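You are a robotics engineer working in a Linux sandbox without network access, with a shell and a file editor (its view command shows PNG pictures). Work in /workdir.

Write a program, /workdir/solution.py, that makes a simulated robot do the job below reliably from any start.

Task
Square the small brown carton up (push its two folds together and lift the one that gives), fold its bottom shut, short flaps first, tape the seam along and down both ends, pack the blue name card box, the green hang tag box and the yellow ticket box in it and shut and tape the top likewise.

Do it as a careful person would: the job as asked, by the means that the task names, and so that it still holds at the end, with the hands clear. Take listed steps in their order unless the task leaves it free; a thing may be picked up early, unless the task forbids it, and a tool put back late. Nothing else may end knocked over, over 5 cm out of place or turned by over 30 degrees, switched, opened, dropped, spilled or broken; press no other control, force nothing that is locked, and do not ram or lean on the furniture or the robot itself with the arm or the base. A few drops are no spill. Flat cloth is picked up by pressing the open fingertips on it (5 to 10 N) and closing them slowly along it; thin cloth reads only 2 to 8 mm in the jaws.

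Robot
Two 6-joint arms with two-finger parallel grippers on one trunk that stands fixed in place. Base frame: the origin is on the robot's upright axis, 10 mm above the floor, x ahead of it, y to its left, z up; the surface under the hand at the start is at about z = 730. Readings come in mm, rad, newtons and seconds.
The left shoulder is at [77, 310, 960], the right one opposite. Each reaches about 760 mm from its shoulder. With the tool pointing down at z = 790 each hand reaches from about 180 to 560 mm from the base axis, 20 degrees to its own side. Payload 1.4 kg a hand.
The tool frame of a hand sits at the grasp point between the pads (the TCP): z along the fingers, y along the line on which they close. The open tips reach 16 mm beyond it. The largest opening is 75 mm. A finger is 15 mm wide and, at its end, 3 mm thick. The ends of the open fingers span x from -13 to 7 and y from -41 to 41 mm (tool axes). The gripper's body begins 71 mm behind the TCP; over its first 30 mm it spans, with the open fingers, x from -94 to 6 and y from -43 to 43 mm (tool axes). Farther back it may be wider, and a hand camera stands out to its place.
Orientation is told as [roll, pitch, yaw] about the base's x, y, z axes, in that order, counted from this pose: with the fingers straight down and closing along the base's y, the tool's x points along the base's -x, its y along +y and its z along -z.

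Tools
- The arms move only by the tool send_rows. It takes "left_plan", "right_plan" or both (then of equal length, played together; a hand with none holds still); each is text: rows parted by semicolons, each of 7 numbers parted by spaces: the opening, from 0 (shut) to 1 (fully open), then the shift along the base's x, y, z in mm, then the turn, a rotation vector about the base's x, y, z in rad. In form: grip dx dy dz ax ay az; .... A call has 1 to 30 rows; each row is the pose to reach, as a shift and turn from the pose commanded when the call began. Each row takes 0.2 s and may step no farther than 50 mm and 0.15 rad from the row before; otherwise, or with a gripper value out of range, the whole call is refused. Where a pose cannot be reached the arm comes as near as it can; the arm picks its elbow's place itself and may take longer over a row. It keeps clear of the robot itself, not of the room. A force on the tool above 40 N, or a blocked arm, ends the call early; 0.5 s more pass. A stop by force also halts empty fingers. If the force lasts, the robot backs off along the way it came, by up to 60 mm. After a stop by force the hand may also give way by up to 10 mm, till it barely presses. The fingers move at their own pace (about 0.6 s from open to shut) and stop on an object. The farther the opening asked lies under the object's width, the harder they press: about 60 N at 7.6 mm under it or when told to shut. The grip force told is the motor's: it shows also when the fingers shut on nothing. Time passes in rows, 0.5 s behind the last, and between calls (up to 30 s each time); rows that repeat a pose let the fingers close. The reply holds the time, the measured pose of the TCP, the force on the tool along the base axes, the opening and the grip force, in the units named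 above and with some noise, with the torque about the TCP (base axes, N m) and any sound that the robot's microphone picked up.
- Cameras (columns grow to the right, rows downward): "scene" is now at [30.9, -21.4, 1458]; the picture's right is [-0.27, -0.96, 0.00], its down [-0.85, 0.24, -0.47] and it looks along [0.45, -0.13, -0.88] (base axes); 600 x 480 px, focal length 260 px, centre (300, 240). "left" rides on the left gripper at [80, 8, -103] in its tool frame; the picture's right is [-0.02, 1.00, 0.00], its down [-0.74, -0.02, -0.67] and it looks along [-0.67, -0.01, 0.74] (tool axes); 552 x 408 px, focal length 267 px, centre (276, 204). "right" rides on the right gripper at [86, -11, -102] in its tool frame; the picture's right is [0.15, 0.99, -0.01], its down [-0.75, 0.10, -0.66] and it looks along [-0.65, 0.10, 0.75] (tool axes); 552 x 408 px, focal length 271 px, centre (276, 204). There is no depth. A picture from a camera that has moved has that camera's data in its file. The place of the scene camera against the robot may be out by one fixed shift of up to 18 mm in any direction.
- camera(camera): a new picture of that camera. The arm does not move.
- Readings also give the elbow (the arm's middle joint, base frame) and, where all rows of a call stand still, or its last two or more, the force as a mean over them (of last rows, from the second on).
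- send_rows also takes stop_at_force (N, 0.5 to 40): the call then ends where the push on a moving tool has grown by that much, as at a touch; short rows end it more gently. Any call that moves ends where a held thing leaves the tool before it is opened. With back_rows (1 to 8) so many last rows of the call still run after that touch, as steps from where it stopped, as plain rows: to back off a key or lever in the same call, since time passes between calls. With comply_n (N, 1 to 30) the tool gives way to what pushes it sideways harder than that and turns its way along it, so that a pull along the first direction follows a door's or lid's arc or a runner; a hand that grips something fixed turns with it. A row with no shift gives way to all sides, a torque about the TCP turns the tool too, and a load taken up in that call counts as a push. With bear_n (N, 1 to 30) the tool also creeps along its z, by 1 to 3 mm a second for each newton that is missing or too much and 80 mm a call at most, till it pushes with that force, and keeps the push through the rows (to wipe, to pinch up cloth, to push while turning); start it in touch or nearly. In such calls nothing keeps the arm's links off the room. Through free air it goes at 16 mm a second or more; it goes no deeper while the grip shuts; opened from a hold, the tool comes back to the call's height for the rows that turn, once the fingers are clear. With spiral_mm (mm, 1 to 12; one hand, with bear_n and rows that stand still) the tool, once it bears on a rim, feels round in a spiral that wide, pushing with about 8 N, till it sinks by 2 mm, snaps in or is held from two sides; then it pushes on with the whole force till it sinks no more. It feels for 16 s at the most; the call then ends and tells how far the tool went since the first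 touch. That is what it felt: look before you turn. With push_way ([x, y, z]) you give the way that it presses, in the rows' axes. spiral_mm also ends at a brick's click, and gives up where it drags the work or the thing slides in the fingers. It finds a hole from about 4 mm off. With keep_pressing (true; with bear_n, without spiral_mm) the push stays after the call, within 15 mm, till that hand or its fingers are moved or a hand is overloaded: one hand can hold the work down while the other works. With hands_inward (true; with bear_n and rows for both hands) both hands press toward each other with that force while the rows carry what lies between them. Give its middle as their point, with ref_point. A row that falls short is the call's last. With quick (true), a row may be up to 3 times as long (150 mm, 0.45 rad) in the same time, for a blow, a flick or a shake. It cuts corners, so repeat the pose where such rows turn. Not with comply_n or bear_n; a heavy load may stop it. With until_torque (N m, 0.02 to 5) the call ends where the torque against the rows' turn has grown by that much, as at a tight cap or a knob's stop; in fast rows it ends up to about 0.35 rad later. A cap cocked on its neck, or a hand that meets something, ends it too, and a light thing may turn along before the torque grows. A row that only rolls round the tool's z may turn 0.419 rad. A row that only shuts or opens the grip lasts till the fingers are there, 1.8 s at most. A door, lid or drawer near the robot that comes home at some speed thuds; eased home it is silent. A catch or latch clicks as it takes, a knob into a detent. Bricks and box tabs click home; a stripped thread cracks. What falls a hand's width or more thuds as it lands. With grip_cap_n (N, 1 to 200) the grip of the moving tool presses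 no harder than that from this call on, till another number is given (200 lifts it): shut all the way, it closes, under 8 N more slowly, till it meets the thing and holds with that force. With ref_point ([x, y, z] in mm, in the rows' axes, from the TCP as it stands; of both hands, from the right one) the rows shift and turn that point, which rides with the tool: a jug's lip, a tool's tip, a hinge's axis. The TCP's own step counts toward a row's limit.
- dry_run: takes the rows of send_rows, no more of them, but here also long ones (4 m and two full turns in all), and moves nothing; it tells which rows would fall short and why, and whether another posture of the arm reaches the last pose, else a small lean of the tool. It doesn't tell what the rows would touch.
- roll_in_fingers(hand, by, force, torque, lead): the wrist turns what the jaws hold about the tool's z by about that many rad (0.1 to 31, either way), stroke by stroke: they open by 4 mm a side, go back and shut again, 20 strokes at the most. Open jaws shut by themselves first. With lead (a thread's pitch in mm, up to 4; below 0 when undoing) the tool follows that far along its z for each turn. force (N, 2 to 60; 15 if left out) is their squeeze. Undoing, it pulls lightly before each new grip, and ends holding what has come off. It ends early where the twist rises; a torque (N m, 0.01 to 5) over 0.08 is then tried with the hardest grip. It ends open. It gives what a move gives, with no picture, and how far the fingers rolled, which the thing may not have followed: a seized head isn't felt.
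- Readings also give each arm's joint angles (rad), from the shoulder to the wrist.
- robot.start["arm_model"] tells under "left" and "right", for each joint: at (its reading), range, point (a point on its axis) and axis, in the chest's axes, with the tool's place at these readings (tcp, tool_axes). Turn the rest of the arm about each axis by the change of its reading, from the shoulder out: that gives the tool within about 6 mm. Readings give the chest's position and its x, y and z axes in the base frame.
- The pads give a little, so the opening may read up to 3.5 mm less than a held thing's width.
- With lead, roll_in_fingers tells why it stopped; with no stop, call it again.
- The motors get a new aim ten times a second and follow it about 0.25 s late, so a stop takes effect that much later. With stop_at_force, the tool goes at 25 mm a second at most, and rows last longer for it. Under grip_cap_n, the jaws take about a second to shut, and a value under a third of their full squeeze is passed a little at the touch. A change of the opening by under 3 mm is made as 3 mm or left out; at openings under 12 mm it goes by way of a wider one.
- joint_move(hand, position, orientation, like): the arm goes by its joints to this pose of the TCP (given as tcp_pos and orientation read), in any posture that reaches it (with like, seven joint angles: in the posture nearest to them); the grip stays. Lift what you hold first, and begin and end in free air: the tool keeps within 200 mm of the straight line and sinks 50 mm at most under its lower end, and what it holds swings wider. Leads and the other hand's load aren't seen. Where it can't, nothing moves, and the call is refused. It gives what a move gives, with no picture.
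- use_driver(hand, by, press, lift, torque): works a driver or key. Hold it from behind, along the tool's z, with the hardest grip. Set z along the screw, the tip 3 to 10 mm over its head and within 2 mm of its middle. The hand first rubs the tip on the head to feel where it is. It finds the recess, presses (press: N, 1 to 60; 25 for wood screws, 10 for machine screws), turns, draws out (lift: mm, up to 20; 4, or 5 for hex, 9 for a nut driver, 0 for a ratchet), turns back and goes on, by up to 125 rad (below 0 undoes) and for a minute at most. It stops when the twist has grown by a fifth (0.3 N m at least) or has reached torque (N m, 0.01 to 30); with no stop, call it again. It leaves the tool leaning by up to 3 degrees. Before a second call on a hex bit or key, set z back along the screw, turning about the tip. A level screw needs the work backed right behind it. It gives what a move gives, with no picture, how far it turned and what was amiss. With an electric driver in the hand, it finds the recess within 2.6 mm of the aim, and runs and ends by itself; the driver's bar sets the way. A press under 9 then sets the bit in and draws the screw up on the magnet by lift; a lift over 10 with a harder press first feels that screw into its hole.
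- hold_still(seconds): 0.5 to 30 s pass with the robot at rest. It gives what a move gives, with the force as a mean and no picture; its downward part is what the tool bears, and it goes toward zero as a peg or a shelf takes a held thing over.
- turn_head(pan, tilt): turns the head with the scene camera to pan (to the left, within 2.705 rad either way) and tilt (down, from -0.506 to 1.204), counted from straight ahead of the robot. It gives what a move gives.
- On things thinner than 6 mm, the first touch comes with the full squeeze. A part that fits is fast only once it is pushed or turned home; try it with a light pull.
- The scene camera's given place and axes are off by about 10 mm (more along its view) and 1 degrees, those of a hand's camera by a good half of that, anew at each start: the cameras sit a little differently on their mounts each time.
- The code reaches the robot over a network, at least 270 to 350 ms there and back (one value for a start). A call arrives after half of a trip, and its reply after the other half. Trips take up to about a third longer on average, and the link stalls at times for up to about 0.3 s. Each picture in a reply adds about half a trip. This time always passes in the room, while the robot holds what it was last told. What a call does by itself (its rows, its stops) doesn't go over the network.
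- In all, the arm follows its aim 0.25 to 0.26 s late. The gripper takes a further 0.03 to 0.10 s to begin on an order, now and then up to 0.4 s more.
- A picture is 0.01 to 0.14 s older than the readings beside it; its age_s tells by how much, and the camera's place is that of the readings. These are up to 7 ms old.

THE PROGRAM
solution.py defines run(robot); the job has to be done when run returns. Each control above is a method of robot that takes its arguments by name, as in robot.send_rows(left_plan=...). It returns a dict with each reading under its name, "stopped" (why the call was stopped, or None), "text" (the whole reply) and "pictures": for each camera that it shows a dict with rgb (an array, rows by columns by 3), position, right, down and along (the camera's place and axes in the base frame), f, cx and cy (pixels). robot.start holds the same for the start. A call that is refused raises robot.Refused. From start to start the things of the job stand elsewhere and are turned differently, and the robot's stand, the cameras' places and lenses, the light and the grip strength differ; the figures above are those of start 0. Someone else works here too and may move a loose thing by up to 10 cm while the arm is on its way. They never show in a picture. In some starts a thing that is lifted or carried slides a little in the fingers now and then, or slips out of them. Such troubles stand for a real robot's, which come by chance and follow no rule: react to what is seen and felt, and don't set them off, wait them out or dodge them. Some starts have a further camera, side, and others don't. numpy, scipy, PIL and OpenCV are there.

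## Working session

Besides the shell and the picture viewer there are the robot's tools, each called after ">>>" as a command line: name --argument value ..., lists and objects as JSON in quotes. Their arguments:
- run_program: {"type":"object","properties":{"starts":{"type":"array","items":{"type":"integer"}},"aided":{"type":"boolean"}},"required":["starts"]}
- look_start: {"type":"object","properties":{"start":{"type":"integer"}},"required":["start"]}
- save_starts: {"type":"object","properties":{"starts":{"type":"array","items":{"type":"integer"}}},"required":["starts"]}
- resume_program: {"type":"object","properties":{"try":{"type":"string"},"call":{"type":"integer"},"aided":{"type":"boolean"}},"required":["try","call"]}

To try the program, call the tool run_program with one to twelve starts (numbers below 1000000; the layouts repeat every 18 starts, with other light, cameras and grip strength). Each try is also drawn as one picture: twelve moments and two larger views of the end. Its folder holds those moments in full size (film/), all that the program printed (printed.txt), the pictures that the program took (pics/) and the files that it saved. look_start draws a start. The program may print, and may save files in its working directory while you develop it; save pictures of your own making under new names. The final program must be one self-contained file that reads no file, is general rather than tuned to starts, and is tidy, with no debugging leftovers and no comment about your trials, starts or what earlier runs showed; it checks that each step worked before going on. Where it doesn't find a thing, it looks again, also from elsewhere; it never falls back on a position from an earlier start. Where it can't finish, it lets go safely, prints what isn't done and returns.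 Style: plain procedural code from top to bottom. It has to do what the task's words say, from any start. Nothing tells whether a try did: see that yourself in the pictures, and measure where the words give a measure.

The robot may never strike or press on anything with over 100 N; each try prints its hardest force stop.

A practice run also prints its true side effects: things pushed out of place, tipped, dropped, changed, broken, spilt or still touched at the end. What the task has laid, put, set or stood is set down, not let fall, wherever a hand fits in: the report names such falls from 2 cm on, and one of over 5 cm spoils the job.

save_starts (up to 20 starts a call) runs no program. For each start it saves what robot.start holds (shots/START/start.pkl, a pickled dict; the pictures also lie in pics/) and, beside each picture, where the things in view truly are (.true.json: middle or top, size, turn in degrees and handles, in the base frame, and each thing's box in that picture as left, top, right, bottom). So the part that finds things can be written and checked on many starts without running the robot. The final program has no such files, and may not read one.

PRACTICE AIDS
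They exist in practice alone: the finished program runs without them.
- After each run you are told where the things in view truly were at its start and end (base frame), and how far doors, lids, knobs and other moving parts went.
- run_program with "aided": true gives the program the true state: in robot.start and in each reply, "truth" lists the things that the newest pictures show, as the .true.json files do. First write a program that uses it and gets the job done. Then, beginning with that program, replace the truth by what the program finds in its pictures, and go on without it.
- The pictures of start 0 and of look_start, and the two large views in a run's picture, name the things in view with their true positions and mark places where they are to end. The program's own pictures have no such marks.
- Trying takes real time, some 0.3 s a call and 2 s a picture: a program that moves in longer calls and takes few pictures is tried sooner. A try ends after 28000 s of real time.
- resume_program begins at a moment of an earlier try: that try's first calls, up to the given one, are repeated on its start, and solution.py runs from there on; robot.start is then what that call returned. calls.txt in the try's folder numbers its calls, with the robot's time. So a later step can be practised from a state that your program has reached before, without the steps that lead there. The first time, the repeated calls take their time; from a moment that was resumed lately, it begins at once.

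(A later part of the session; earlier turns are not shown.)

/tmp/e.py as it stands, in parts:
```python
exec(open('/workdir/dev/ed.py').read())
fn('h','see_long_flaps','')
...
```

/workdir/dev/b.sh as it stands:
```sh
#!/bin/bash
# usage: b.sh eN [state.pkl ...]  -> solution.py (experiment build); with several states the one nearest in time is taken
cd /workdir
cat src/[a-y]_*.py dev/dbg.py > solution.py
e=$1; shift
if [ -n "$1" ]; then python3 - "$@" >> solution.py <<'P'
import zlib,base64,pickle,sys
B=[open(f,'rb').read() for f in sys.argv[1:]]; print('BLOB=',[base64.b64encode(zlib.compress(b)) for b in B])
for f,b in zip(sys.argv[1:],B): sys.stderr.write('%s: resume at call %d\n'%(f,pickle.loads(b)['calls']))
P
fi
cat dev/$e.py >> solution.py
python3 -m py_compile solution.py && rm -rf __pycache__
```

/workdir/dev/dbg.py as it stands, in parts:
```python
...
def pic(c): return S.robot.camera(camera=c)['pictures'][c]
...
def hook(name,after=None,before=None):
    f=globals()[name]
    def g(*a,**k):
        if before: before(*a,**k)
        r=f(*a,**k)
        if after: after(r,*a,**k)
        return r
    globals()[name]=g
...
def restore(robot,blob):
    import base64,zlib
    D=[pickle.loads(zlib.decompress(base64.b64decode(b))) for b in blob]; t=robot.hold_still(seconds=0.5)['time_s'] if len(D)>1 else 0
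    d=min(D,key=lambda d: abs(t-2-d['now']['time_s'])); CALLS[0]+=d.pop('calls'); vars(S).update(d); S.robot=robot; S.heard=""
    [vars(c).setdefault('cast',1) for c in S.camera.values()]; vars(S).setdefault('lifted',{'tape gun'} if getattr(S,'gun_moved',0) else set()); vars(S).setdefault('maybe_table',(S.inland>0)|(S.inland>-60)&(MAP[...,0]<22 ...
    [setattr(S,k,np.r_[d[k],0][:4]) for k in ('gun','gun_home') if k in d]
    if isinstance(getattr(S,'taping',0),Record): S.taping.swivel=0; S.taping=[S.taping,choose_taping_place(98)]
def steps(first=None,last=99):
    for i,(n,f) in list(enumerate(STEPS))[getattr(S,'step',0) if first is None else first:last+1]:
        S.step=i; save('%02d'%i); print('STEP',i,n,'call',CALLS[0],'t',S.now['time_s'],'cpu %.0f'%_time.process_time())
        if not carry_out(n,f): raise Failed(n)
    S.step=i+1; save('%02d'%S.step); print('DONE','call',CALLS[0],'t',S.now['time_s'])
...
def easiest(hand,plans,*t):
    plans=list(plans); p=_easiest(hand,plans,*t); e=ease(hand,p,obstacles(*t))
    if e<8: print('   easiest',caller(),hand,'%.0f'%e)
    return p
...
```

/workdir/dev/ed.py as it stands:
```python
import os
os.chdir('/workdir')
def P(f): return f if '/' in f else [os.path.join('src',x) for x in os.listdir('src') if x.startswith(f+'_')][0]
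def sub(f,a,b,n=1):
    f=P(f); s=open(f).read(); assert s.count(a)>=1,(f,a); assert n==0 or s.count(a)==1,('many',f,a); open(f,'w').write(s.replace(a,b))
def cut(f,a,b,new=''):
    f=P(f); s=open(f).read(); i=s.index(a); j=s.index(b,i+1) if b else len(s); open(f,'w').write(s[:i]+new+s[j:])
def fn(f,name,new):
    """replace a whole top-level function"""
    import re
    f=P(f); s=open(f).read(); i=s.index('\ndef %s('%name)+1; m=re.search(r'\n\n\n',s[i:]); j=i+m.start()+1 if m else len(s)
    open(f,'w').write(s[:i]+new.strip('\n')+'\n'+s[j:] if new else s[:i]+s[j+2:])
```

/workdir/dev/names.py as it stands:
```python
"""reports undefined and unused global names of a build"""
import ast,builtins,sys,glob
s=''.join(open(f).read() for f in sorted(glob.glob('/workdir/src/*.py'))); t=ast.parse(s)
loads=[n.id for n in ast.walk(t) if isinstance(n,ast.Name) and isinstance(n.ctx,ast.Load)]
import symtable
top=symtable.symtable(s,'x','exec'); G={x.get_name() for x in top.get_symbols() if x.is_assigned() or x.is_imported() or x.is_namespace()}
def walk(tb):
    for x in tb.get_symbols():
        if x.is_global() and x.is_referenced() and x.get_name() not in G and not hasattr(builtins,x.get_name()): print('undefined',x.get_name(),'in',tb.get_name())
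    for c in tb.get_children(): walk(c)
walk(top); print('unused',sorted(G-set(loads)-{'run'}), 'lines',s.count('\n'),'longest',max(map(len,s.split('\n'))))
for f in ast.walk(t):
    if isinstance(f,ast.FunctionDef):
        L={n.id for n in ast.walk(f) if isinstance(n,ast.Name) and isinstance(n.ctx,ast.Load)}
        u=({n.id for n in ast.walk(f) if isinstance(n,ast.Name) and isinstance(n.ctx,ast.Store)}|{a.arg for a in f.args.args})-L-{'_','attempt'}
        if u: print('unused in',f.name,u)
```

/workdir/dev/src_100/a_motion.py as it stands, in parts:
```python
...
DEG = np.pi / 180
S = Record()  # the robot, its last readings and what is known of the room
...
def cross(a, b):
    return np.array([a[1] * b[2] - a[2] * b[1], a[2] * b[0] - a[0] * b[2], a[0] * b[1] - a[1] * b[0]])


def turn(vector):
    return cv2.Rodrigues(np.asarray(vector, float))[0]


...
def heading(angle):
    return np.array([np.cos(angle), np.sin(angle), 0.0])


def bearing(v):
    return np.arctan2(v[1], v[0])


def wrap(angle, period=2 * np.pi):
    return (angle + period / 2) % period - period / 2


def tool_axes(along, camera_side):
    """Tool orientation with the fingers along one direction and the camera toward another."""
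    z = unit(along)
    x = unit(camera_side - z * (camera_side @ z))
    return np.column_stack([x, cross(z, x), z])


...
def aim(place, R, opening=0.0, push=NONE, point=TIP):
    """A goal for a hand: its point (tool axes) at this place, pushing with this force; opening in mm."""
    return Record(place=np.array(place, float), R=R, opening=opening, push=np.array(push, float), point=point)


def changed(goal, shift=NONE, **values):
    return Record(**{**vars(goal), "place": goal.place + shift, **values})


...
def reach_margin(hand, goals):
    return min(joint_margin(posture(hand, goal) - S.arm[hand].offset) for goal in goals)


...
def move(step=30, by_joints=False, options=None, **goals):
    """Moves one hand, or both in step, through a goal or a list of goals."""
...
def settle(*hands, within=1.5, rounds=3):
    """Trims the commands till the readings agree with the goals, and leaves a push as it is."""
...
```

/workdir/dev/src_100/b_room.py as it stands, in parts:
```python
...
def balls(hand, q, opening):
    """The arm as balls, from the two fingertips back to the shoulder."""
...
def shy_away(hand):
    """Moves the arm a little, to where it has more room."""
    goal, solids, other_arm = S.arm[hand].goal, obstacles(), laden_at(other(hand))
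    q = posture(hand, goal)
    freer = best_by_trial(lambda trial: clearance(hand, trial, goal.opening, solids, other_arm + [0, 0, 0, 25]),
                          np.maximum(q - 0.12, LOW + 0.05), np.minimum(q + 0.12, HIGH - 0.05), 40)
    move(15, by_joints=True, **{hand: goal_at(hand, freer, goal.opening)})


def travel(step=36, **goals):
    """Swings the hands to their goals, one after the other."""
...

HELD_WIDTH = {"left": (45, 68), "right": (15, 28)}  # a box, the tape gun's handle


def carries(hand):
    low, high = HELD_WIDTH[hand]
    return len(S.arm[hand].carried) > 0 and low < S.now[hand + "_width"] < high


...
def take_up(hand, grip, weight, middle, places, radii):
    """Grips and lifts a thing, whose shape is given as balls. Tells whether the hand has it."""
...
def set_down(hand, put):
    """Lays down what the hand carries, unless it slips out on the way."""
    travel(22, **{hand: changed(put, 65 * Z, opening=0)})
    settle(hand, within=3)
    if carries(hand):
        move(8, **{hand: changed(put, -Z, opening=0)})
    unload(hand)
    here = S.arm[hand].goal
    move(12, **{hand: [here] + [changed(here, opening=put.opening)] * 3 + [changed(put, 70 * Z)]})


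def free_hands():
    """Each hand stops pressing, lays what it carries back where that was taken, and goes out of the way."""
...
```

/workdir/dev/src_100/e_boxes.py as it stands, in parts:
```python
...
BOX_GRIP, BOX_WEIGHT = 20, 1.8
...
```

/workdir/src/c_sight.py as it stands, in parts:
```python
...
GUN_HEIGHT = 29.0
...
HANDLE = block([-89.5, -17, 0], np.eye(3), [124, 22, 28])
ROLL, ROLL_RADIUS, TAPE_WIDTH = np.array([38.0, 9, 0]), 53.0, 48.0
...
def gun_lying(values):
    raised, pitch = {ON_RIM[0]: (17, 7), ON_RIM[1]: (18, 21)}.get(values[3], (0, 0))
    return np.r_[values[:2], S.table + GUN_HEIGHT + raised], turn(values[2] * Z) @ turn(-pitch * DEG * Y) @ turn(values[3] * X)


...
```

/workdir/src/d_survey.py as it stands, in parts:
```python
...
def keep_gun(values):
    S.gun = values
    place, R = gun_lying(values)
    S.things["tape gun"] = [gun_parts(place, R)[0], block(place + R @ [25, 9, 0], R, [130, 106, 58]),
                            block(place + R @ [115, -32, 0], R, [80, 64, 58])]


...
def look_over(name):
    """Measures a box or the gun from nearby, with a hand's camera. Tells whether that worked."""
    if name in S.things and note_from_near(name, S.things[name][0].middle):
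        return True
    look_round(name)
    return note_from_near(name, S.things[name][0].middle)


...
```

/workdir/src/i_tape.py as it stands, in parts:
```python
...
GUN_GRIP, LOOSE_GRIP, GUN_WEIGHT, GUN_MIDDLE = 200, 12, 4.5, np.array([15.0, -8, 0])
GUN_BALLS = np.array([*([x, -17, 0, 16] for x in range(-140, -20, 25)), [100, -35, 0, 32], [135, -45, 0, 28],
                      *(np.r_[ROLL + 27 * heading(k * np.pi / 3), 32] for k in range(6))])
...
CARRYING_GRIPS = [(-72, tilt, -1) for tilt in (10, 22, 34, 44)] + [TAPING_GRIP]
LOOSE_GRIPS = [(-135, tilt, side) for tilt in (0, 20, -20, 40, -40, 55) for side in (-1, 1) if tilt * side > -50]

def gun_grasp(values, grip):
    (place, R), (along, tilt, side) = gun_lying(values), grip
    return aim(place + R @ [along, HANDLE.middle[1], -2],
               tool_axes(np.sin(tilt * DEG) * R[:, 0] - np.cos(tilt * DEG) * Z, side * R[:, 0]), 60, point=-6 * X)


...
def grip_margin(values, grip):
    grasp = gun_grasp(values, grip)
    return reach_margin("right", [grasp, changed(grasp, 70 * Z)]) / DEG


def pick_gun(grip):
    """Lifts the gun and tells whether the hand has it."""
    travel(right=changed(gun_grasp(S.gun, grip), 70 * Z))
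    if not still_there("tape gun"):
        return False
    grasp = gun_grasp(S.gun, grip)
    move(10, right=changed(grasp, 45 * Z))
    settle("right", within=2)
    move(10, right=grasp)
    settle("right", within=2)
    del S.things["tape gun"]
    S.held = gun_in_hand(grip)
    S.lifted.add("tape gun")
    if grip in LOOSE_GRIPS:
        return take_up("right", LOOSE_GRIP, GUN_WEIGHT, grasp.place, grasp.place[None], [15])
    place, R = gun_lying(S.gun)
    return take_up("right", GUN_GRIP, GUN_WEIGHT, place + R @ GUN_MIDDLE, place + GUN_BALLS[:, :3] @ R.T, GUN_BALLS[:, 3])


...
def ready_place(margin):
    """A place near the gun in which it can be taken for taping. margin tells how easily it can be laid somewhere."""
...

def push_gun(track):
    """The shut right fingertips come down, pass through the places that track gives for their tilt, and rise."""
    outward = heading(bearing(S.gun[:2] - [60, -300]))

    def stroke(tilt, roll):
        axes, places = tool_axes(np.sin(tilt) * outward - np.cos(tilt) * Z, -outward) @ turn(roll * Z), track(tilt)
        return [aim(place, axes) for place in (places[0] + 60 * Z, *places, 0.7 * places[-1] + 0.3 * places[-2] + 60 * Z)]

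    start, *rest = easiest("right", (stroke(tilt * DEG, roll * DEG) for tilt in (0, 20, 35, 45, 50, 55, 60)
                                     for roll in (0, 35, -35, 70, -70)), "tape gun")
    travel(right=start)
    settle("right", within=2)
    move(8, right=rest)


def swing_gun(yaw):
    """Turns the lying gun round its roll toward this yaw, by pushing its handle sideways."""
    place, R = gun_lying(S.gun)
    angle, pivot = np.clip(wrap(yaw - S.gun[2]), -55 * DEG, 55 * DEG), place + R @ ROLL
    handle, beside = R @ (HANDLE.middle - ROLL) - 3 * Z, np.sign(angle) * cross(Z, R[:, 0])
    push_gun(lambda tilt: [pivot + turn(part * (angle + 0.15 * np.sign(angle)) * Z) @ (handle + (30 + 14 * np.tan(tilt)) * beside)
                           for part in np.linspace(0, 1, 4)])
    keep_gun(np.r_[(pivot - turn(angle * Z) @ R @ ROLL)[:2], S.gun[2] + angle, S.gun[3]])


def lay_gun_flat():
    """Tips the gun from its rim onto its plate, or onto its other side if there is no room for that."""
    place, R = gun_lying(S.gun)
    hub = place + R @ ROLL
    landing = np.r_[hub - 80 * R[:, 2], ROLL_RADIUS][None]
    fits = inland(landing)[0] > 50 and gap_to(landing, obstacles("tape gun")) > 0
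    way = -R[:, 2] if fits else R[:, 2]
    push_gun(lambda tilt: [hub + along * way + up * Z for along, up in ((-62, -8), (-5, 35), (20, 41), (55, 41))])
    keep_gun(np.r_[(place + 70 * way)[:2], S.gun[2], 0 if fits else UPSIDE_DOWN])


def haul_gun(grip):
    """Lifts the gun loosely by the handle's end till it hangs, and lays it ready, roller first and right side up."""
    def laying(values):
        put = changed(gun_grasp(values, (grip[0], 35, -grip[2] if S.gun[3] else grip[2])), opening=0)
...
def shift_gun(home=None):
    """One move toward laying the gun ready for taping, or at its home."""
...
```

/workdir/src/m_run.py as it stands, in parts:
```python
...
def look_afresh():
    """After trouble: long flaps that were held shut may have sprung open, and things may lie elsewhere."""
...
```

```bash
cd /workdir && python3 - <<'P'
exec(open('/workdir/dev/ed.py').read())
fn('i','lay_gun_flat','''def lay_gun_flat():
    """Takes the gun off its rim, and sets it down leaning so far that it sinks onto its plate."""
    over, grip = S.gun[3], max(RIM_GRIPS, key=lambda grip: min(10, grip_margin(S.gun, grip)))

    def leaning(values):
        grasp, (place, R) = gun_grasp(np.r_[values[:3], over], grip), gun_lying(np.r_[values[:3], over])
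        edge, lean = np.r_[place[:2], S.table] - GUN_HEIGHT * R[:, 2], turn(55 * DEG * cross(R[:, 2], Z))
        return changed(grasp, place=edge + lean @ (grasp.place - edge) + 80 * R[:, 2] + 3 * Z, R=lean @ grasp.R)

    values = ready_place(lambda values: reach_margin("right", [leaning(values), changed(leaning(values), 65 * Z)]) / DEG)
    if pick_gun(grip):
        set_down("right", leaning(values))
        keep_gun(values)
''')
sub('i','''LOOSE_GRIPS = [''','''RIM_GRIPS = [(-60, 20, 1), (-60, 35, 1), (-65, 40, -1), (-65, 50, -1)]
LOOSE_GRIPS = [''')
sub('b','''* 3 + [changed(put, 70 * Z)]})''','''* 3 + [changed(put, 25 * Z - 50 * put.R[:, 2])]})''')
sub('b','"right": (15, 28)','"right": (15, 33)')
# push_gun merges back into swing_gun
cut('i','def push_gun(track):','def lay_gun_flat','''def swing_gun(yaw):
    """Turns the lying gun round its roll toward this yaw, by pushing its handle sideways with the shut fingertips."""
    (place, R), outward = gun_lying(S.gun), heading(bearing(S.gun[:2] - [60, -300]))
    angle, pivot = np.clip(wrap(yaw - S.gun[2]), -55 * DEG, 55 * DEG), place + R @ ROLL
    handle, beside = R @ (HANDLE.middle - ROLL) - 3 * Z, np.sign(angle) * cross(Z, R[:, 0])

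    def stroke(tilt, roll):
        axes = tool_axes(np.sin(tilt) * outward - np.cos(tilt) * Z, -outward) @ turn(roll * Z)
        places = [pivot + turn(part * (angle + 0.15 * np.sign(angle)) * Z) @ (handle + (30 + 14 * np.tan(tilt)) * beside)
                  for part in np.linspace(0, 1, 4)]
        return [aim(place, axes) for place in (places[0] + 60 * Z, *places, 0.7 * places[-1] + 0.3 * places[-2] + 60 * Z)]

    start, *rest = easiest("right", (stroke(tilt * DEG, roll * DEG) for tilt in (0, 20, 35, 45, 50, 55, 60)
                                     for roll in (0, 35, -35, 70, -70)), "tape gun")
    travel(right=start)
    settle("right", within=2)
    move(8, right=rest)
    keep_gun(np.r_[(pivot - turn(angle * Z) @ R @ ROLL)[:2], S.gun[2] + angle, S.gun[3]])


''')
P
grep -n "set_down" src/*.py; sed -n 60,100p src/i_tape.py; python3 dev/names.py
cat > dev/e49.py <<'P'
def main(robot):
    hook('set_down',lambda r,*a: (pic('right'),pic('scene')))
    if S.step==15: free_hands(); look_afresh(); steps(15,16)
    else: steps(S.step,S.step+1); look_afresh()
P
dev/b.sh e49 runs/101_start116/state_04.pkl runs/101_start109/state_09.pkl runs/101_start121/state_trouble617.pkl
```

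```text
src/b_room.py:181:def set_down(hand, put):
src/b_room.py:200:            set_down(hand, S.arm[hand].taken_at)
src/e_boxes.py:131:        set_down("left", put)
src/i_tape.py:51:    set_down("right", gun_grasp(values, S.held.grip))
src/i_tape.py:100:        set_down("right", leaning(values))
src/i_tape.py:115:        set_down("right", changed(put, opening=60))
        place, R = gun_lying(values)
        shape = np.c_[place + GUN_BALLS[:, :3] @ R.T, GUN_BALLS[:, 3]]
        room = [grip_margin(values, TAPING_GRIP) - 14, margin(values) - 12, gap_to(shape, solids) - 30,
                inland(shape[2:]).min() - 35]
        return 10 * np.minimum(room, 0).sum() - np.linalg.norm((values - S.gun) * [1, 1, 120, 0])

    return best_by_trial(score, [250, -700, -2.6, 0], [600, -330, 1.8, 0])


def swing_gun(yaw):
    """Turns the lying gun round its roll toward this yaw, by pushing its handle sideways with the shut fingertips."""
    (place, R), outward = gun_lying(S.gun), heading(bearing(S.gun[:2] - [60, -300]))
    angle, pivot = np.clip(wrap(yaw - S.gun[2]), -55 * DEG, 55 * DEG), place + R @ ROLL
    handle, beside = R @ (HANDLE.middle - ROLL) - 3 * Z, np.sign(angle) * cross(Z, R[:, 0])

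    def stroke(tilt, roll):
        axes = tool_axes(np.sin(tilt) * outward - np.cos(tilt) * Z, -outward) @ turn(roll * Z)
        places = [pivot + turn(part * (angle + 0.15 * np.sign(angle)) * Z) @ (handle + (30 + 14 * np.tan(tilt)) * beside)
                  for part in np.linspace(0, 1, 4)]
        return [aim(place, axes) for place in (places[0] + 60 * Z, *places, 0.7 * places[-1] + 0.3 * places[-2] + 60 * Z)]

    start, *rest = easiest("right", (stroke(tilt * DEG, roll * DEG) for tilt in (0, 20, 35, 45, 50, 55, 60)
                                     for roll in (0, 35, -35, 70, -70)), "tape gun")
    travel(right=start)
    settle("right", within=2)
    move(8, right=rest)
    keep_gun(np.r_[(pivot - turn(angle * Z) @ R @ ROLL)[:2], S.gun[2] + angle, S.gun[3]])


def lay_gun_flat():
    """Takes the gun off its rim, and sets it down leaning so far that it sinks onto its plate."""
    over, grip = S.gun[3], max(RIM_GRIPS, key=lambda grip: min(10, grip_margin(S.gun, grip)))

    def leaning(values):
        grasp, (place, R) = gun_grasp(np.r_[values[:3], over], grip), gun_lying(np.r_[values[:3], over])
        edge, lean = np.r_[place[:2], S.table] - GUN_HEIGHT * R[:, 2], turn(55 * DEG * cross(R[:, 2], Z))
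        return changed(grasp, place=edge + lean @ (grasp.place - edge) + 80 * R[:, 2] + 3 * Z, R=lean @ grasp.R)

    values = ready_place(lambda values: reach_margin("right", [leaning(values), changed(leaning(values), 65 * Z)]) / DEG)
    if pick_gun(grip):
        set_down("right", leaning(values))
unused [] lines 2578 longest 136runs/101_start116/state_04.pkl: resume at call 108
runs/101_start109/state_09.pkl: resume at call 500
runs/101_start121/state_trouble617.pkl: resume at call 617
```

>>> resume_program --try "101_start121" --call 617 --aided true

```text
start 121: the program ran to its end; ended at 3075 s after 410 calls; force stops 0; side effects: none; picture: runs/104_start121/film.png
truly, at the start (base frame, mm): small brown carton middle [268.0, -211.0, 742.0], turned -65.0 degrees; blue name card box middle [500.0, -56.0, 756.0], turned -17.0 degrees; small brown carton inside top [232.0, -228.0, 814.0], turned -65.0 degrees; green hang tag box middle [214.0, 105.0, 756.0], turned -149.0 degrees; yellow ticket box middle [347.0, 18.0, 756.0], turned -123.0 degrees; small brown carton back wall middle [328.0, -338.0, 751.0], turned to 178.0 degrees (shut 90.0, open 0.0); small brown carton back top flap middle [401.0, -303.0, 751.0], turned to 0.0 degrees (shut 90.0, open 0.0); small brown carton back bottom flap middle [254.0, -372.0, 751.0], turned to 0.0 degrees (shut 90.0, open 0.0); small brown carton front top flap middle [342.0, -177.0, 742.0], turned to 0.0 degrees (shut 90.0, open 0.0); small brown carton front bottom flap middle [194.0, -246.0, 742.0], turned to 0.0 degrees (shut 90.0, open 0.0); small brown carton left wall middle [251.0, -175.0, 749.0], turned to 2.0 degrees (shut 90.0, open 0.0); small brown carton left top flap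 middle [321.0, -142.0, 749.0], turned to 0.0 degrees (shut 90.0, open 0.0); small brown carton left bottom flap middle [181.0, -208.0, 749.0], turned to 0.0 degrees (shut 90.0, open 0.0); red tape gun middle [385.0, -640.0, 770.0], turned 32.0 degrees; leaflet middle [696.0, -351.0, 873.0], turned -93.0 degrees
truly, at the end (base frame, mm): yellow ticket box middle [448.0, 24.0, 795.0], turned 82.0 degrees; red tape gun middle [360.0, -382.0, 786.0], turned -180.0 degrees; leaflet middle [696.0, -351.0, 873.0], turned -93.0 degrees; small brown carton back wall middle [445.0, -40.0, 788.0], turned to 92.4 degrees (shut 90.0, open 0.0); small brown carton back top flap middle [449.0, -12.0, 856.0], turned to 52.2 degrees (shut 90.0, open 0.0); small brown carton right top flap middle [527.0, 20.0, 831.0], turned to 88.6 degrees (shut 90.0, open 0.0); small brown carton right bottom flap middle [527.0, 20.0, 746.0], turned to 89.7 degrees (shut 90.0, open 0.0); small brown carton left top flap middle [377.0, 43.0, 831.0], turned to 88.6 degrees (shut 90.0, open 0.0); small brown carton left wall middle [341.0, 46.0, 788.0], turned to 87.6 degrees (shut 90.0, open 0.0)
truly, parts that move: small brown carton back wall turns from 90 (shut) to 0 (open) degrees: 178 at the start, 92.4 to 178 on the way, 92.4 at the end; small brown carton back top flap turns from 90 (shut) to 0 (open) degrees: 0 at the start, 0 to 52.2 on the way, 52.2 at the end; small brown carton back bottom flap turns from 90 (shut) to 0 (open) degrees: 0 at the start, 0 to 90 on the way, 90 at the end; small brown carton front top flap turns from 90 (shut) to 0 (open) degrees: 0 at the start, 0 to 52.5 on the way, 52.5 at the end; small brown carton front bottom flap turns from 90 (shut) to 0 (open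) degrees: 0 at the start, 0 to 0 on the way, 0 at the end; small brown carton left wall turns from 90 (shut) to 0 (open) degrees: 2 at the start, 2 to 87.6 on the way, 87.6 at the end; small brown carton left top flap turns from 90 (shut) to 0 (open) degrees: 0 at the start, 0 to 88.6 on the way, 88.6 at the end; small brown carton left bottom flap turns from 90 (shut) to 0 (open) degrees: 0 at the start, 0 to 0 on the way, 0 at the end
```

```bash
cd /workdir; sed -n 5,32p runs/104_start121/out.txt | cut -c1-200; ls runs/104_start121/pics/*.png | head -12 | xargs -n1 basename | tr '\n' ' '; cat dev/at.py
```

```text
STEP 15 taping the top call 624 t 1636.2 cpu 9
  meas 626 r tape ok 0.43 [361 -352] 168 off [-4 5] 0 t90
LAY_GUN_FLAT 626
  meas 628 r tape ok 0.40 [363 -355] 168 off [-2 2] 0 t90
GUN 633 (-60, 20, 1) 60.0
  meas 637 r tape ok 0.39 [362 -352] 168 off [-3 5] -1 t90
LAY_GUN_FLAT 637
  meas 639 r tape ok 0.43 [363 -354] 169 off [-2 3] -0 t90
GUN 644 (-60, 20, 1) 59.8
  meas 648 r tape ok 0.46 [361 -354] 169 off [-4 4] -0 t90
LAY_GUN_FLAT 648
  meas 650 r tape ok 0.39 [362 -356] 169 off [-3 2] 0 t90
GUN 656 (-60, 20, 1) 60.0
  meas 660 r tape ok 0.45 [361 -354] 169 off [-3 5] -1 t90
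LAY_GUN_FLAT 660
  meas 662 r tape ok 0.37 [362 -355] 170 off [-2 4] -0 t90
GUN 668 (-60, 20, 1) 59.8
  meas 672 r tape ok 0.54 [361 -354] 170 off [-4 5] 0 t90
LAY_GUN_FLAT 672
  meas 674 r tape ok 0.35 [362 -356] 170 off [-3 3] 0 t90
GUN 678 (-60, 20, 1) 60.0
  meas 682 r tape ok 0.45 [360 -355] 170 off [-4 4] -1 t90
LAY_GUN_FLAT 682
  meas 684 r tape ok 0.40 [362 -356] 170 off [-2 3] -1 t90
GUN 690 (-60, 20, 1) 59.8
  meas 694 r tape ok 0.43 [361 -354] 171 off [-3 5] -0 t90
LAY_GUN_FLAT 694
  meas 696 r tape ok 0.40 [362 -356] 171 off [-2 3] -0 t90
1001_scene.png 1003_right.png 1005_right.png 1016_scene.png 1018_right.png 1020_right.png 1027_scene.png 1029_right.png 1031_right.png 1037_scene.png 1039_right.png 1041_right.png """usage: at.py run:call[:x0,y0,x1,y1] ... -> montage of the pictures taken at or just before these calls"""
import sys,glob,os,cv2,numpy as np
def pic_at(d,call):
    calls=[l.split() for l in open(d+'/calls.txt')]
    pics=sorted((f for f in glob.glob(d+'/pics/*.png') if not os.path.basename(f).startswith('000')),key=lambda f:int(os.path.basename(f).split('_')[0]))
    later=sum(1 for c in calls if c[-1]=='camera' and int(c[0])>call)
    return pics[len(pics)-1-later]
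if __name__=='__main__':
    ims=[]; box=None
    for a in sys.argv[1:]:
        r,c,*b=a.split(':'); box=tuple(map(int,b[0].split(','))) if b else box
        f=pic_at(glob.glob('/workdir/runs/*'+r)[-1],int(c)); print(f); im=cv2.imread(f)
        if box: im=im[box[1]:box[3],box[0]:box[2]]
        k=480/im.shape[1]; ims.append(cv2.resize(im,None,fx=k,fy=k,interpolation=cv2.INTER_CUBIC))
    n=min(3,len(ims)) if len(ims)!=4 else 2; h=max(i.shape[0] for i in ims); M=np.zeros((h*-(-len(ims)//n),480*n,3),np.uint8)
    for k,i in enumerate(ims): M[k//n*h:k//n*h+i.shape[0],k%n*480:k%n*480+i.shape[1]]=i
    cv2.imwrite('/workdir/dev/m1.png',M)
```

```bash
cd /workdir && sed -n 626,636p runs/104_start121/calls.txt; grep -c NOTE runs/104_start121/out.txt; python3 dev/at.py 104_start121:626 104_start121:628 104_start121:635
```

```text
626 1652.8 s camera
627 1666.7 s send_rows
628 1667.1 s camera
629 1668.8 s send_rows
630 1669.9 s send_rows
631 1671.8 s send_rows
632 1674.3 s send_rows
633 1677.2 s send_rows
634 1680.4 s send_rows
635 1680.8 s camera
636 1695.2 s send_rows
0
/workdir/runs/104_start121/pics/687_right.png
/workdir/runs/104_start121/pics/689_right.png
/workdir/runs/104_start121/pics/696_scene.png
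```

View /workdir/dev/m1.png

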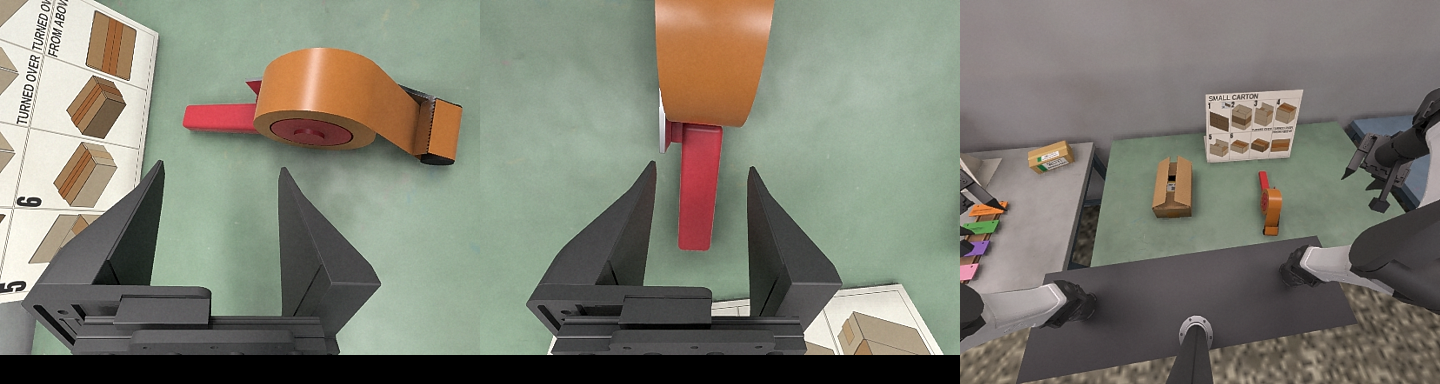

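```bash
cd /workdir && grep -n "take_up\|HELD_WIDTH" src/*.py dev/dbg.py dev/off.py; cat src/e_boxes.py
```

```text
src/b_room.py:154:HELD_WIDTH = {"left": (45, 68), "right": (15, 33)}  # a box, the tape gun's handle
src/b_room.py:158:    low, high = HELD_WIDTH[hand]
src/b_room.py:166:def take_up(hand, grip, weight, middle, places, radii):
src/e_boxes.py:102:    return take_up("left", BOX_GRIP, BOX_WEIGHT, box.middle, corners(box), np.zeros(8))
src/i_tape.py:45:        return take_up("right", LOOSE_GRIP, GUN_WEIGHT, grasp.place, grasp.place[None], [15])
src/i_tape.py:47:    return take_up("right", GUN_GRIP, GUN_WEIGHT, place + R @ GUN_MIDDLE, place + GUN_BALLS[:, :3] @ R.T, GUN_BALLS[:, 3])

# ---------------------------------------------------------------- handling the boxes

BOX_GRIP, BOX_WEIGHT = 20, 1.8


def box_grasps(box):
    """Ways to take a box across its width: by its middle and upright first."""
    return [aim(np.r_[box.middle[:2], S.table + 19] + along * side, tool_axes(np.sin(tilt) * side - np.cos(tilt) * Z, side),
                OPEN, point=np.array([0, 0, 6.0]))
            for along in (0, 20, -20) for tilt in np.array([0, -10, 10, -20, 20, -30, 30, -40]) * DEG
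            for side in (box.R[:, 0], -box.R[:, 0])]


def carried_to(goal, solid, middle, R):
    """The goal that goes along when the solid is put at this middle with these axes."""
    change = R @ solid.R.T
    return changed(goal, place=middle + change @ (goal.place - solid.middle), R=change @ goal.R)


def lies_flat(box):
    return box.half[2] < box.half[1]


def drag_box(name, spot):
    """With the fingertips on top of a box, drags it some way toward the spot, or lays it flat if it is on edge."""
    box, solids = S.things[name][0], obstacles(name)

    def cost(shift):
        swept = rim(box) + np.multiply.outer([0.35, 0.7, 1], shift)[:, None]
        room = min(inland(swept[-1]).min() + 15, *(distances(swept, solid).min() for solid in solids))
        return np.linalg.norm(box.middle + shift - spot.middle) - 4 * min(room, 20) - min(room, 45)

    shift = min((length * heading(angle * DEG) for length in (50, 80, 115) for angle in range(0, 360, 15)), key=cost)
    shift = shift if lies_flat(box) else 50 * box.R[:, 1]
    way = unit(shift)

    def plan_for(tilt, aside, angle, side):
        """The fingertips grip only up to a tilt of about 45 degrees, so far out they touch the nearer end."""
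        toward, (along, across, _) = heading(angle * DEG), box.R.T
        nearer = (tilt > 35) * (box.half[0] - 22) * (toward @ along) * along
        top = box.middle + box.half[2] * Z - (box.half[1] - 16) * (way @ across) * across - nearer
        R = tool_axes(np.sin(tilt * DEG) * toward - np.cos(tilt * DEG) * Z, side * toward) @ turn(aside * DEG * X)
        return [aim(top + step, R, 0 if aside else 20) for step in (30 * Z, NONE, shift / 2, shift)]

    def merit(choice):
        hand, (tilt, aside), angle, side = choice
        plan = plan_for(tilt, aside, angle, side)
        margin = reach_margin(hand, plan) / DEG
        room = room_along(hand, plan + [changed(plan[-1], 30 * Z, opening=OPEN)], solids) if margin > 0 else -20
        return min(margin, 3) + min(margin, 15) / 8 + min(room, 22) / 3 - max(tilt - 35, 0) / 3 - abs(aside) / 40

    leans = [(tilt, 0) for tilt in (15, 25, 35, 38, 40, 42, 44)] + [(tilt, aside) for tilt in (0, 20) for aside in (-18, 18)]
    hand, lean, angle, side = max(product(HANDS, leans, range(0, 360, 15), (-1, 1)), key=merit)
    above, touch, _, end = plan_for(*lean, angle, side)
    park(other(hand))
    travel(**{hand: above})
    settle(hand, within=2)
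    move(8, **{hand: [touch, changed(touch, push=-9 * Z), changed(end, push=3 * way - 9 * Z), end, changed(end, 30 * Z)]})
    S.things[name] = [block(box.middle + shift, box.R, 2 * box.half)]
    park("right")


def sweep_box(name):
    """Pushes a box off what it has fallen on, with the fingertips passing just over a box that lies flat."""
    place, solids = np.r_[S.things[name][0].middle[:2], S.table], obstacles(name)

    def room(way):
        landing = place + 110 * way
        return min(inland(landing), 560 - np.linalg.norm(landing[:2] - [60, 300]), *(distances(landing, solid) for solid in solids))

    leans = [(way, tool_axes(0.4 * far * unit(place * [1, 1, 0] - [60, 300, 0]) - Z, side * way))
             for way in sorted(map(heading, np.arange(0, 360, 20) * DEG), key=room, reverse=True) for far in (0, 1) for side in (1, -1)]
    start, *stroke = easiest("left", ([aim(place + along * way + up * Z, R, 40)
                                       for along, up in ((-90, 110), (-90, 43), (0, 43), (65, 43), (55, 110))]
                                      for way, R in leans), *BOX_COLOURS)
    travel(left=start)
    move(10, left=stroke)


def rests_on_table(name):
    """Measures a box. One that has been carried and now fits no place on the table is swept down."""
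    if look_over(name) or name not in S.lifted:
        return True
    S.lifted.remove(name)
    sweep_box(name)
    return False


def take_box(name, grasp):
    """Lifts the box and tells whether the hand has it."""
    known = S.things[name][0]
    travel(left=changed(grasp, 70 * Z))
    if not still_there(name):
        return False
    box = S.things.pop(name)[0]
    S.lifted.add(name)
    grasp = changed(grasp, (box.middle - known.middle) * [1, 1, 0])
    move(12, left=changed(grasp, 40 * Z))
    settle("left", within=1.5)
    move(8, left=grasp)
    return take_up("left", BOX_GRIP, BOX_WEIGHT, box.middle, corners(box), np.zeros(8))


def free_place(name):
    """The nearest place for a box that is out of the way. The box to be packed next gets one where it can be taken upright."""
    box, shoulder = S.things[name][0], np.array([60, 300, S.table + 15])
    first = next(name for name in BOX_COLOURS if name in S.things)
    places = np.c_[MAP[::4, ::4].reshape(-1, 2), np.full(MAP[::4, ::4, 0].size, shoulder[2])]
    radius = np.linalg.norm(places - shoulder, axis=1)
    ends = places + np.array([-22, 22])[:, None, None] * (places - shoulder) / radius[:, None]
    solids = obstacles(name) if name == first else obstacles(name) + [free_place(first)]
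    room = np.min([distances(ends, solid) - 72 for solid in solids]
                  + [distances(ends, solid) - 42 for solid in S.zone] + [inland(ends) - 48], axis=(0, 1))
    room = np.min([room, radius - 270, 450 - radius if name == first else (520 - radius) / 6, places[:, 0] - 290], axis=0)
    best = np.argmin(np.linalg.norm(places - box.middle, axis=1) - 20 * np.minimum(room, 0))
    spot = block(np.r_[places[best, :2], box.middle[2]], turn(bearing(places[best] - shoulder) * Z), 2 * box.half)
    spot.cramped = room[best] < -5
    return spot


def move_box(name):
    """Puts a box in a free place, or draws it nearer if it is out of reach."""
    box, spot = S.things[name][0], free_place(name)
    plans = [[changed(g, 70 * Z), g, changed(put, 70 * Z), put] for g in box_grasps(box) for half in (0, np.pi)
             for put in [carried_to(g, box, spot.middle, spot.R @ turn(half * Z))]]
    _, grasp, _, put = plan = easiest("left", plans, name)
    if not lies_flat(box) or ease("left", plan, obstacles(*BOX_COLOURS)) < 5:
        return drag_box(name, spot)
    if take_box(name, grasp):
        set_down("left", put)
        S.things[name] = [spot]


def clear_boxes():
    """Moves the boxes out of the zone in which the carton is handled, and to where they are easy to take."""
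    def urgency(name):
        box, spot = S.things[name][0], free_place(name)
        if np.linalg.norm(spot.middle - box.middle) < 25:
            return 0
        if box.middle[0] < 270 or min(distances(rim(box), solid).min() for solid in S.zone) < 0:
            return 2
        return int(np.linalg.norm(box.middle[:2] - [60, 300]) > 545 and not spot.cramped)

    for attempt in range(16):
        name = max(BOX_COLOURS, key=lambda name: (urgency(name), S.things[name][0].middle[1]))
        if not urgency(name):
            return
        if rests_on_table(name):
            move_box(name)
        look_round(*BOX_COLOURS)
```

```bash
cd /workdir && python3 - <<'P'
exec(open('/workdir/dev/ed.py').read())
cut('b','HELD_WIDTH = {','def carries','')
sub('b','''    low, high = HELD_WIDTH[hand]
    return len(S.arm[hand].carried) > 0 and low < S.now[hand + "_width"] < high''','''    arm = S.arm[hand]
    return len(arm.carried) > 0 and arm.widths[0] < S.now[hand + "_width"] < arm.widths[1]''')
sub('b','''def take_up(hand, grip, weight, middle, places, radii):
    """Grips and lifts a thing, whose shape is given as balls. Tells whether the hand has it."""
    arm = S.arm[hand]
    arm.taken_at = arm.goal''','''def take_up(hand, grip, widths, weight, middle, places, radii):
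    """Grips and lifts a thing, whose shape is given as balls. The hand has it as long as the opening is within widths."""
    arm = S.arm[hand]
    arm.taken_at, arm.widths = arm.goal, widths''')
sub('e','take_up("left", BOX_GRIP, BOX_WEIGHT,','take_up("left", BOX_GRIP, (45, 68), BOX_WEIGHT,')
sub('i','''    if grip in LOOSE_GRIPS:
        return take_up("right", LOOSE_GRIP, GUN_WEIGHT, grasp.place, grasp.place[None], [15])
    place, R = gun_lying(S.gun)
    return take_up("right", GUN_GRIP, GUN_WEIGHT, place + R @ GUN_MIDDLE, place + GUN_BALLS[:, :3] @ R.T, GUN_BALLS[:, 3])''','''    (place, R), widths = gun_lying(S.gun), (24, 42) if grip in RIM_GRIPS else (15, 28)
    if grip in LOOSE_GRIPS:
        return take_up("right", LOOSE_GRIP, widths, GUN_WEIGHT, grasp.place, grasp.place[None], [15])
    return take_up("right", GUN_GRIP, widths, GUN_WEIGHT, place + R @ GUN_MIDDLE, place + GUN_BALLS[:, :3] @ R.T,
                   GUN_BALLS[:, 3])''')
sub('/workdir/dev/dbg.py',"[vars(a).setdefault('unsure',False) for a in S.arm.values()]","[vars(a).setdefault('unsure',False) for a in S.arm.values()]; vars(S.arm['left']).setdefault('widths',(45,68)); vars(S.arm['right']).setdefault('widths',(15,28))")
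P
sed -n 148,160p src/b_room.py
cat > dev/e49.py <<'P'
def main(robot):
    hook('set_down',lambda r,*a: (pic('right'),pic('scene')))
    if S.step==15: free_hands(); look_afresh(); look_over('tape gun'); shift_gun(); look_over('tape gun'); assert S.gun[3]==0; steps(15,16)
    else: steps(S.step,S.step+1); look_afresh()
P
dev/b.sh e49 runs/101_start116/state_04.pkl runs/101_start109/state_09.pkl runs/101_start121/state_trouble617.pkl
```

```text
def park(*hands):
    travel(**{hand: parked(hand) for hand in hands if np.linalg.norm(where(hand) - parked(hand).place) > 25})


# ---------------------------------------------------------------- carrying

def carries(hand):
    arm = S.arm[hand]
    return len(arm.carried) > 0 and arm.widths[0] < S.now[hand + "_width"] < arm.widths[1]


def unload(hand):
    S.arm[hand].load, S.arm[hand].carried = (0.0, NONE), np.zeros((0, 4))runs/101_start116/state_04.pkl: resume at call 108
runs/101_start109/state_09.pkl: resume at call 500
runs/101_start121/state_trouble617.pkl: resume at call 617
```

>>> resume_program --try "101_start121" --call 617 --aided true

```text
start 121: the program ran to its end; ended at 2074 s after 181 calls; force stops 0; side effects: none; picture: runs/105_start121/film.png
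truly, at the start (base frame, mm): small brown carton middle [268.0, -211.0, 742.0], turned -65.0 degrees; blue name card box middle [500.0, -56.0, 756.0], turned -17.0 degrees; small brown carton inside top [232.0, -228.0, 814.0], turned -65.0 degrees; green hang tag box middle [214.0, 105.0, 756.0], turned -149.0 degrees; yellow ticket box middle [347.0, 18.0, 756.0], turned -123.0 degrees; small brown carton back wall middle [328.0, -338.0, 751.0], turned to 178.0 degrees (shut 90.0, open 0.0); small brown carton back top flap middle [401.0, -303.0, 751.0], turned to 0.0 degrees (shut 90.0, open 0.0); small brown carton back bottom flap middle [254.0, -372.0, 751.0], turned to 0.0 degrees (shut 90.0, open 0.0); small brown carton front top flap middle [342.0, -177.0, 742.0], turned to 0.0 degrees (shut 90.0, open 0.0); small brown carton front bottom flap middle [194.0, -246.0, 742.0], turned to 0.0 degrees (shut 90.0, open 0.0); small brown carton left wall middle [251.0, -175.0, 749.0], turned to 2.0 degrees (shut 90.0, open 0.0); small brown carton left top flap middle [321.0, -142.0, 749.0], turned to 0.0 degrees (shut 90.0, open 0.0); small brown carton left bottom flap middle [181.0, -208.0, 749.0], turned to 0.0 degrees (shut 90.0, open 0.0); red tape gun middle [385.0, -640.0, 770.0], turned 32.0 degrees; leaflet middle [696.0, -351.0, 873.0], turned -93.0 degrees
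truly, at the end (base frame, mm): small brown carton middle [459.0, 103.0, 788.0], turned -8.0 degrees; red tape gun middle [384.0, -636.0, 770.0], turned 32.0 degrees
truly, parts that move: small brown carton back wall turns from 90 (shut) to 0 (open) degrees: 178 at the start, 92.4 to 178 on the way, 92.4 at the end; small brown carton back top flap turns from 90 (shut) to 0 (open) degrees: 0 at the start, 0 to 90.3 on the way, 90.3 at the end; small brown carton back bottom flap turns from 90 (shut) to 0 (open) degrees: 0 at the start, 0 to 0 on the way, 0 at the end; small brown carton front top flap turns from 90 (shut) to 0 (open) degrees: 0 at the start, 0 to 90.3 on the way, 90.3 at the end; small brown carton front bottom flap turns from 90 (shut) to 0 (open) degrees: 0 at the start, 0 to 90 on the way, 90 at the end; small brown carton left wall turns from 90 (shut) to 0 (open) degrees: 2 at the start, 2 to 87.6 on the way, 87.6 at the end; small brown carton left top flap turns from 90 (shut) to 0 (open) degrees: 0 at the start, 0 to 90.1 on the way, 90.1 at the end; small brown carton left bottom flap turns from 90 (shut) to 0 (open) degrees: 0 at the start, 0 to 0 on the way, 0 at the end
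```

```bash
cd /workdir && sed -n 5,40p runs/105_start121/out.txt | cut -c1-160
```

```text
  meas 626 r tape ok 0.52 [362 -352] 168 off [-3 5] 0 t90
LAY_GUN_FLAT 626
  meas 628 r tape ok 0.41 [363 -354] 168 off [-2 3] 0 t90
GUN 638 (-60, 20, 1) 33.8
  meas 646 r tape ok 0.63 [369 -473] 112 off [-5 -2] -1 t0
STEP 15 taping the top call 646 t 1703.1 cpu 27
  meas 648 r tape ok 0.46 [370 -471] 113 off [-4 -0] -0 t0
  meas 650 r tape ok 0.59 [370 -473] 112 off [-4 -2] -1 t0
GUN 656 (-52, 12, 1) 21.8
## 665 pushed True [-10 6 -4][4 -2 -14] bt=90 ft=90 lt=90 sh=88
NOTE 686 roll<up_far_end ['heard: snap, rip']
  land True 700 f-115,-58 -109,-53R -108,-51 -109,-47 -109,-45SR -109,-42 -109,-38R -109,-34 -109,-28 -109,-27 -109,-23 -109,-20R f-77,9R -78,7R | bt=90 ft=90 l
  top 706 -33,10RR | bt=90 ft=90 lt=90 sh=88 [11 -2 -3]
  top 716 86,4RRRRRR | bt=90 ft=90 lt=90 sh=88 [13 -2 -0]
  land True 739 95,3R 101,3 104,2 107,2 111,2R f135,-29 132,-29R | bt=90 ft=90 lt=90 sh=88 [8 1 -4]
NOTE 749 cut_tape<tape_near_end ['heard: snap']
  cut 750 132,-33 132,-39 132,-40 132,-46R | bt=90 ft=90 lt=90 sh=88 [10 -1 -5]
SEE 764 TOP_UP [447 30] yaw 172 sh 90 0.65  | 
TAPED 1.00
[-0.56 -0.65 -0.52] 0.45707230248118114
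[ 0.86 -0.11 -0.5 ] 0.8656918810392472
STEP 16 putting the tape gun back call 772 t 1979.0 cpu 40
  meas 774 r tape NO 0.65 [0 0] 0 off [-369 458] 67 t0
  meas 776 r tape NO 0.65 [0 0] 0 off [-369 458] 67 t0
  meas 778 r tape ok 0.52 [364 -460] 113 off [-5 -2] -0 t0
  meas 780 r tape ok 0.59 [367 -459] 112 off [-2 -1] -1 t0
GUN 788 (-52, 12, 1) 21.8
  meas 797 r tape ok 0.53 [380 -635] 32 off [-4 1] 0 t0
DONE call 798 t 2073.9
```

>>> resume_program --try "101_start116" --call 108 --aided true

```text
start 116: the program ran to its end; ended at 381 s after 34 calls; force stops 0; side effects: none; picture: runs/106_start116/film.png
truly, at the start (base frame, mm): small brown carton middle [371.0, -106.0, 740.0], turned -82.0 degrees; blue name card box middle [249.0, 232.0, 756.0], turned -115.0 degrees; small brown carton inside top [332.0, -112.0, 811.0], turned -82.0 degrees; green hang tag box middle [436.0, 98.0, 756.0], turned 95.0 degrees; yellow ticket box middle [439.0, 277.0, 756.0], turned 11.0 degrees; small brown carton left bottom flap middle [288.0, -77.0, 746.0], turned to 0.0 degrees (shut 90.0, open 0.0); small brown carton front bottom flap middle [290.0, -118.0, 740.0], turned to 0.0 degrees (shut 90.0, open 0.0); small brown carton left wall middle [365.0, -66.0, 746.0], turned to 2.0 degrees (shut 90.0, open 0.0); small brown carton left top flap middle [442.0, -55.0, 746.0], turned to 0.0 degrees (shut 90.0, open 0.0); small brown carton front top flap middle [451.0, -94.0, 740.0], turned to 0.0 degrees (shut 90.0, open 0.0); small brown carton back bottom flap middle [310.0, -256.0, 749.0], turned to 0.0 degrees (shut 90.0, open 0.0); small brown carton back wall middle [391.0, -244.0, 749.0], turned to 178.0 degrees (shut 90.0, open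 0.0); small brown carton back top flap middle [471.0, -233.0, 749.0], turned to 0.0 degrees (shut 90.0, open 0.0); leaflet middle [681.0, -78.0, 871.0], turned -79.0 degrees
truly, at the end (base frame, mm): small brown carton middle [348.0, 6.0, 854.0], turned -93.0 degrees; blue name card box middle [319.0, 354.0, 756.0], turned -167.0 degrees; small brown carton inside top [420.0, 3.0, 894.0], turned -93.0 degrees; green hang tag box middle [589.0, 221.0, 756.0], turned 171.0 degrees; yellow ticket box middle [439.0, 277.0, 756.0], turned 11.0 degrees; red tape gun middle [467.0, -507.0, 767.0], turned 16.0 degrees; small brown carton left wall middle [425.0, 111.0, 854.0], turned to 87.2 degrees (shut 90.0, open 0.0)
truly, parts that move: small brown carton left bottom flap turns from 90 (shut) to 0 (open) degrees: 0 at the start, 0 to 157.6 on the way, 91.6 at the end; small brown carton front bottom flap turns from 90 (shut) to 0 (open) degrees: 0 at the start, -2.1 to 0.1 on the way, -1 at the end; small brown carton left wall turns from 90 (shut) to 0 (open) degrees: 2 at the start, 2 to 135 on the way, 87.2 at the end; small brown carton left top flap turns from 90 (shut) to 0 (open) degrees: 0 at the start, 0 to 0 on the way, 0 at the end; small brown carton front top flap turns from 90 (shut) to 0 (open) degrees: 0 at the start, 0 to 3.9 on the way, 1 at the end; small brown carton back bottom flap turns from 90 (shut) to 0 (open) degrees: 0 at the start, -1.9 to 8.2 on the way, -1.5 at the end; small brown carton back wall turns from 90 (shut) to 0 (open) degrees: 178 at the start, 45 to 178 on the way, 92.8 at the end; small brown carton back top flap turns from 90 (shut) to 0 (open) degrees: 0 at the start, -0.1 to 1.2 on the way, 0.4 at the end
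```

```bash
cd /workdir && rm -rf dev/src_106 && cp -r src dev/src_106 && dev/b.sh full && df -h /workdir | tail -1 && du -sh runs
```

```text
/dev/vda        252G  7.4G   74G  10% /
5.9G	runs
```

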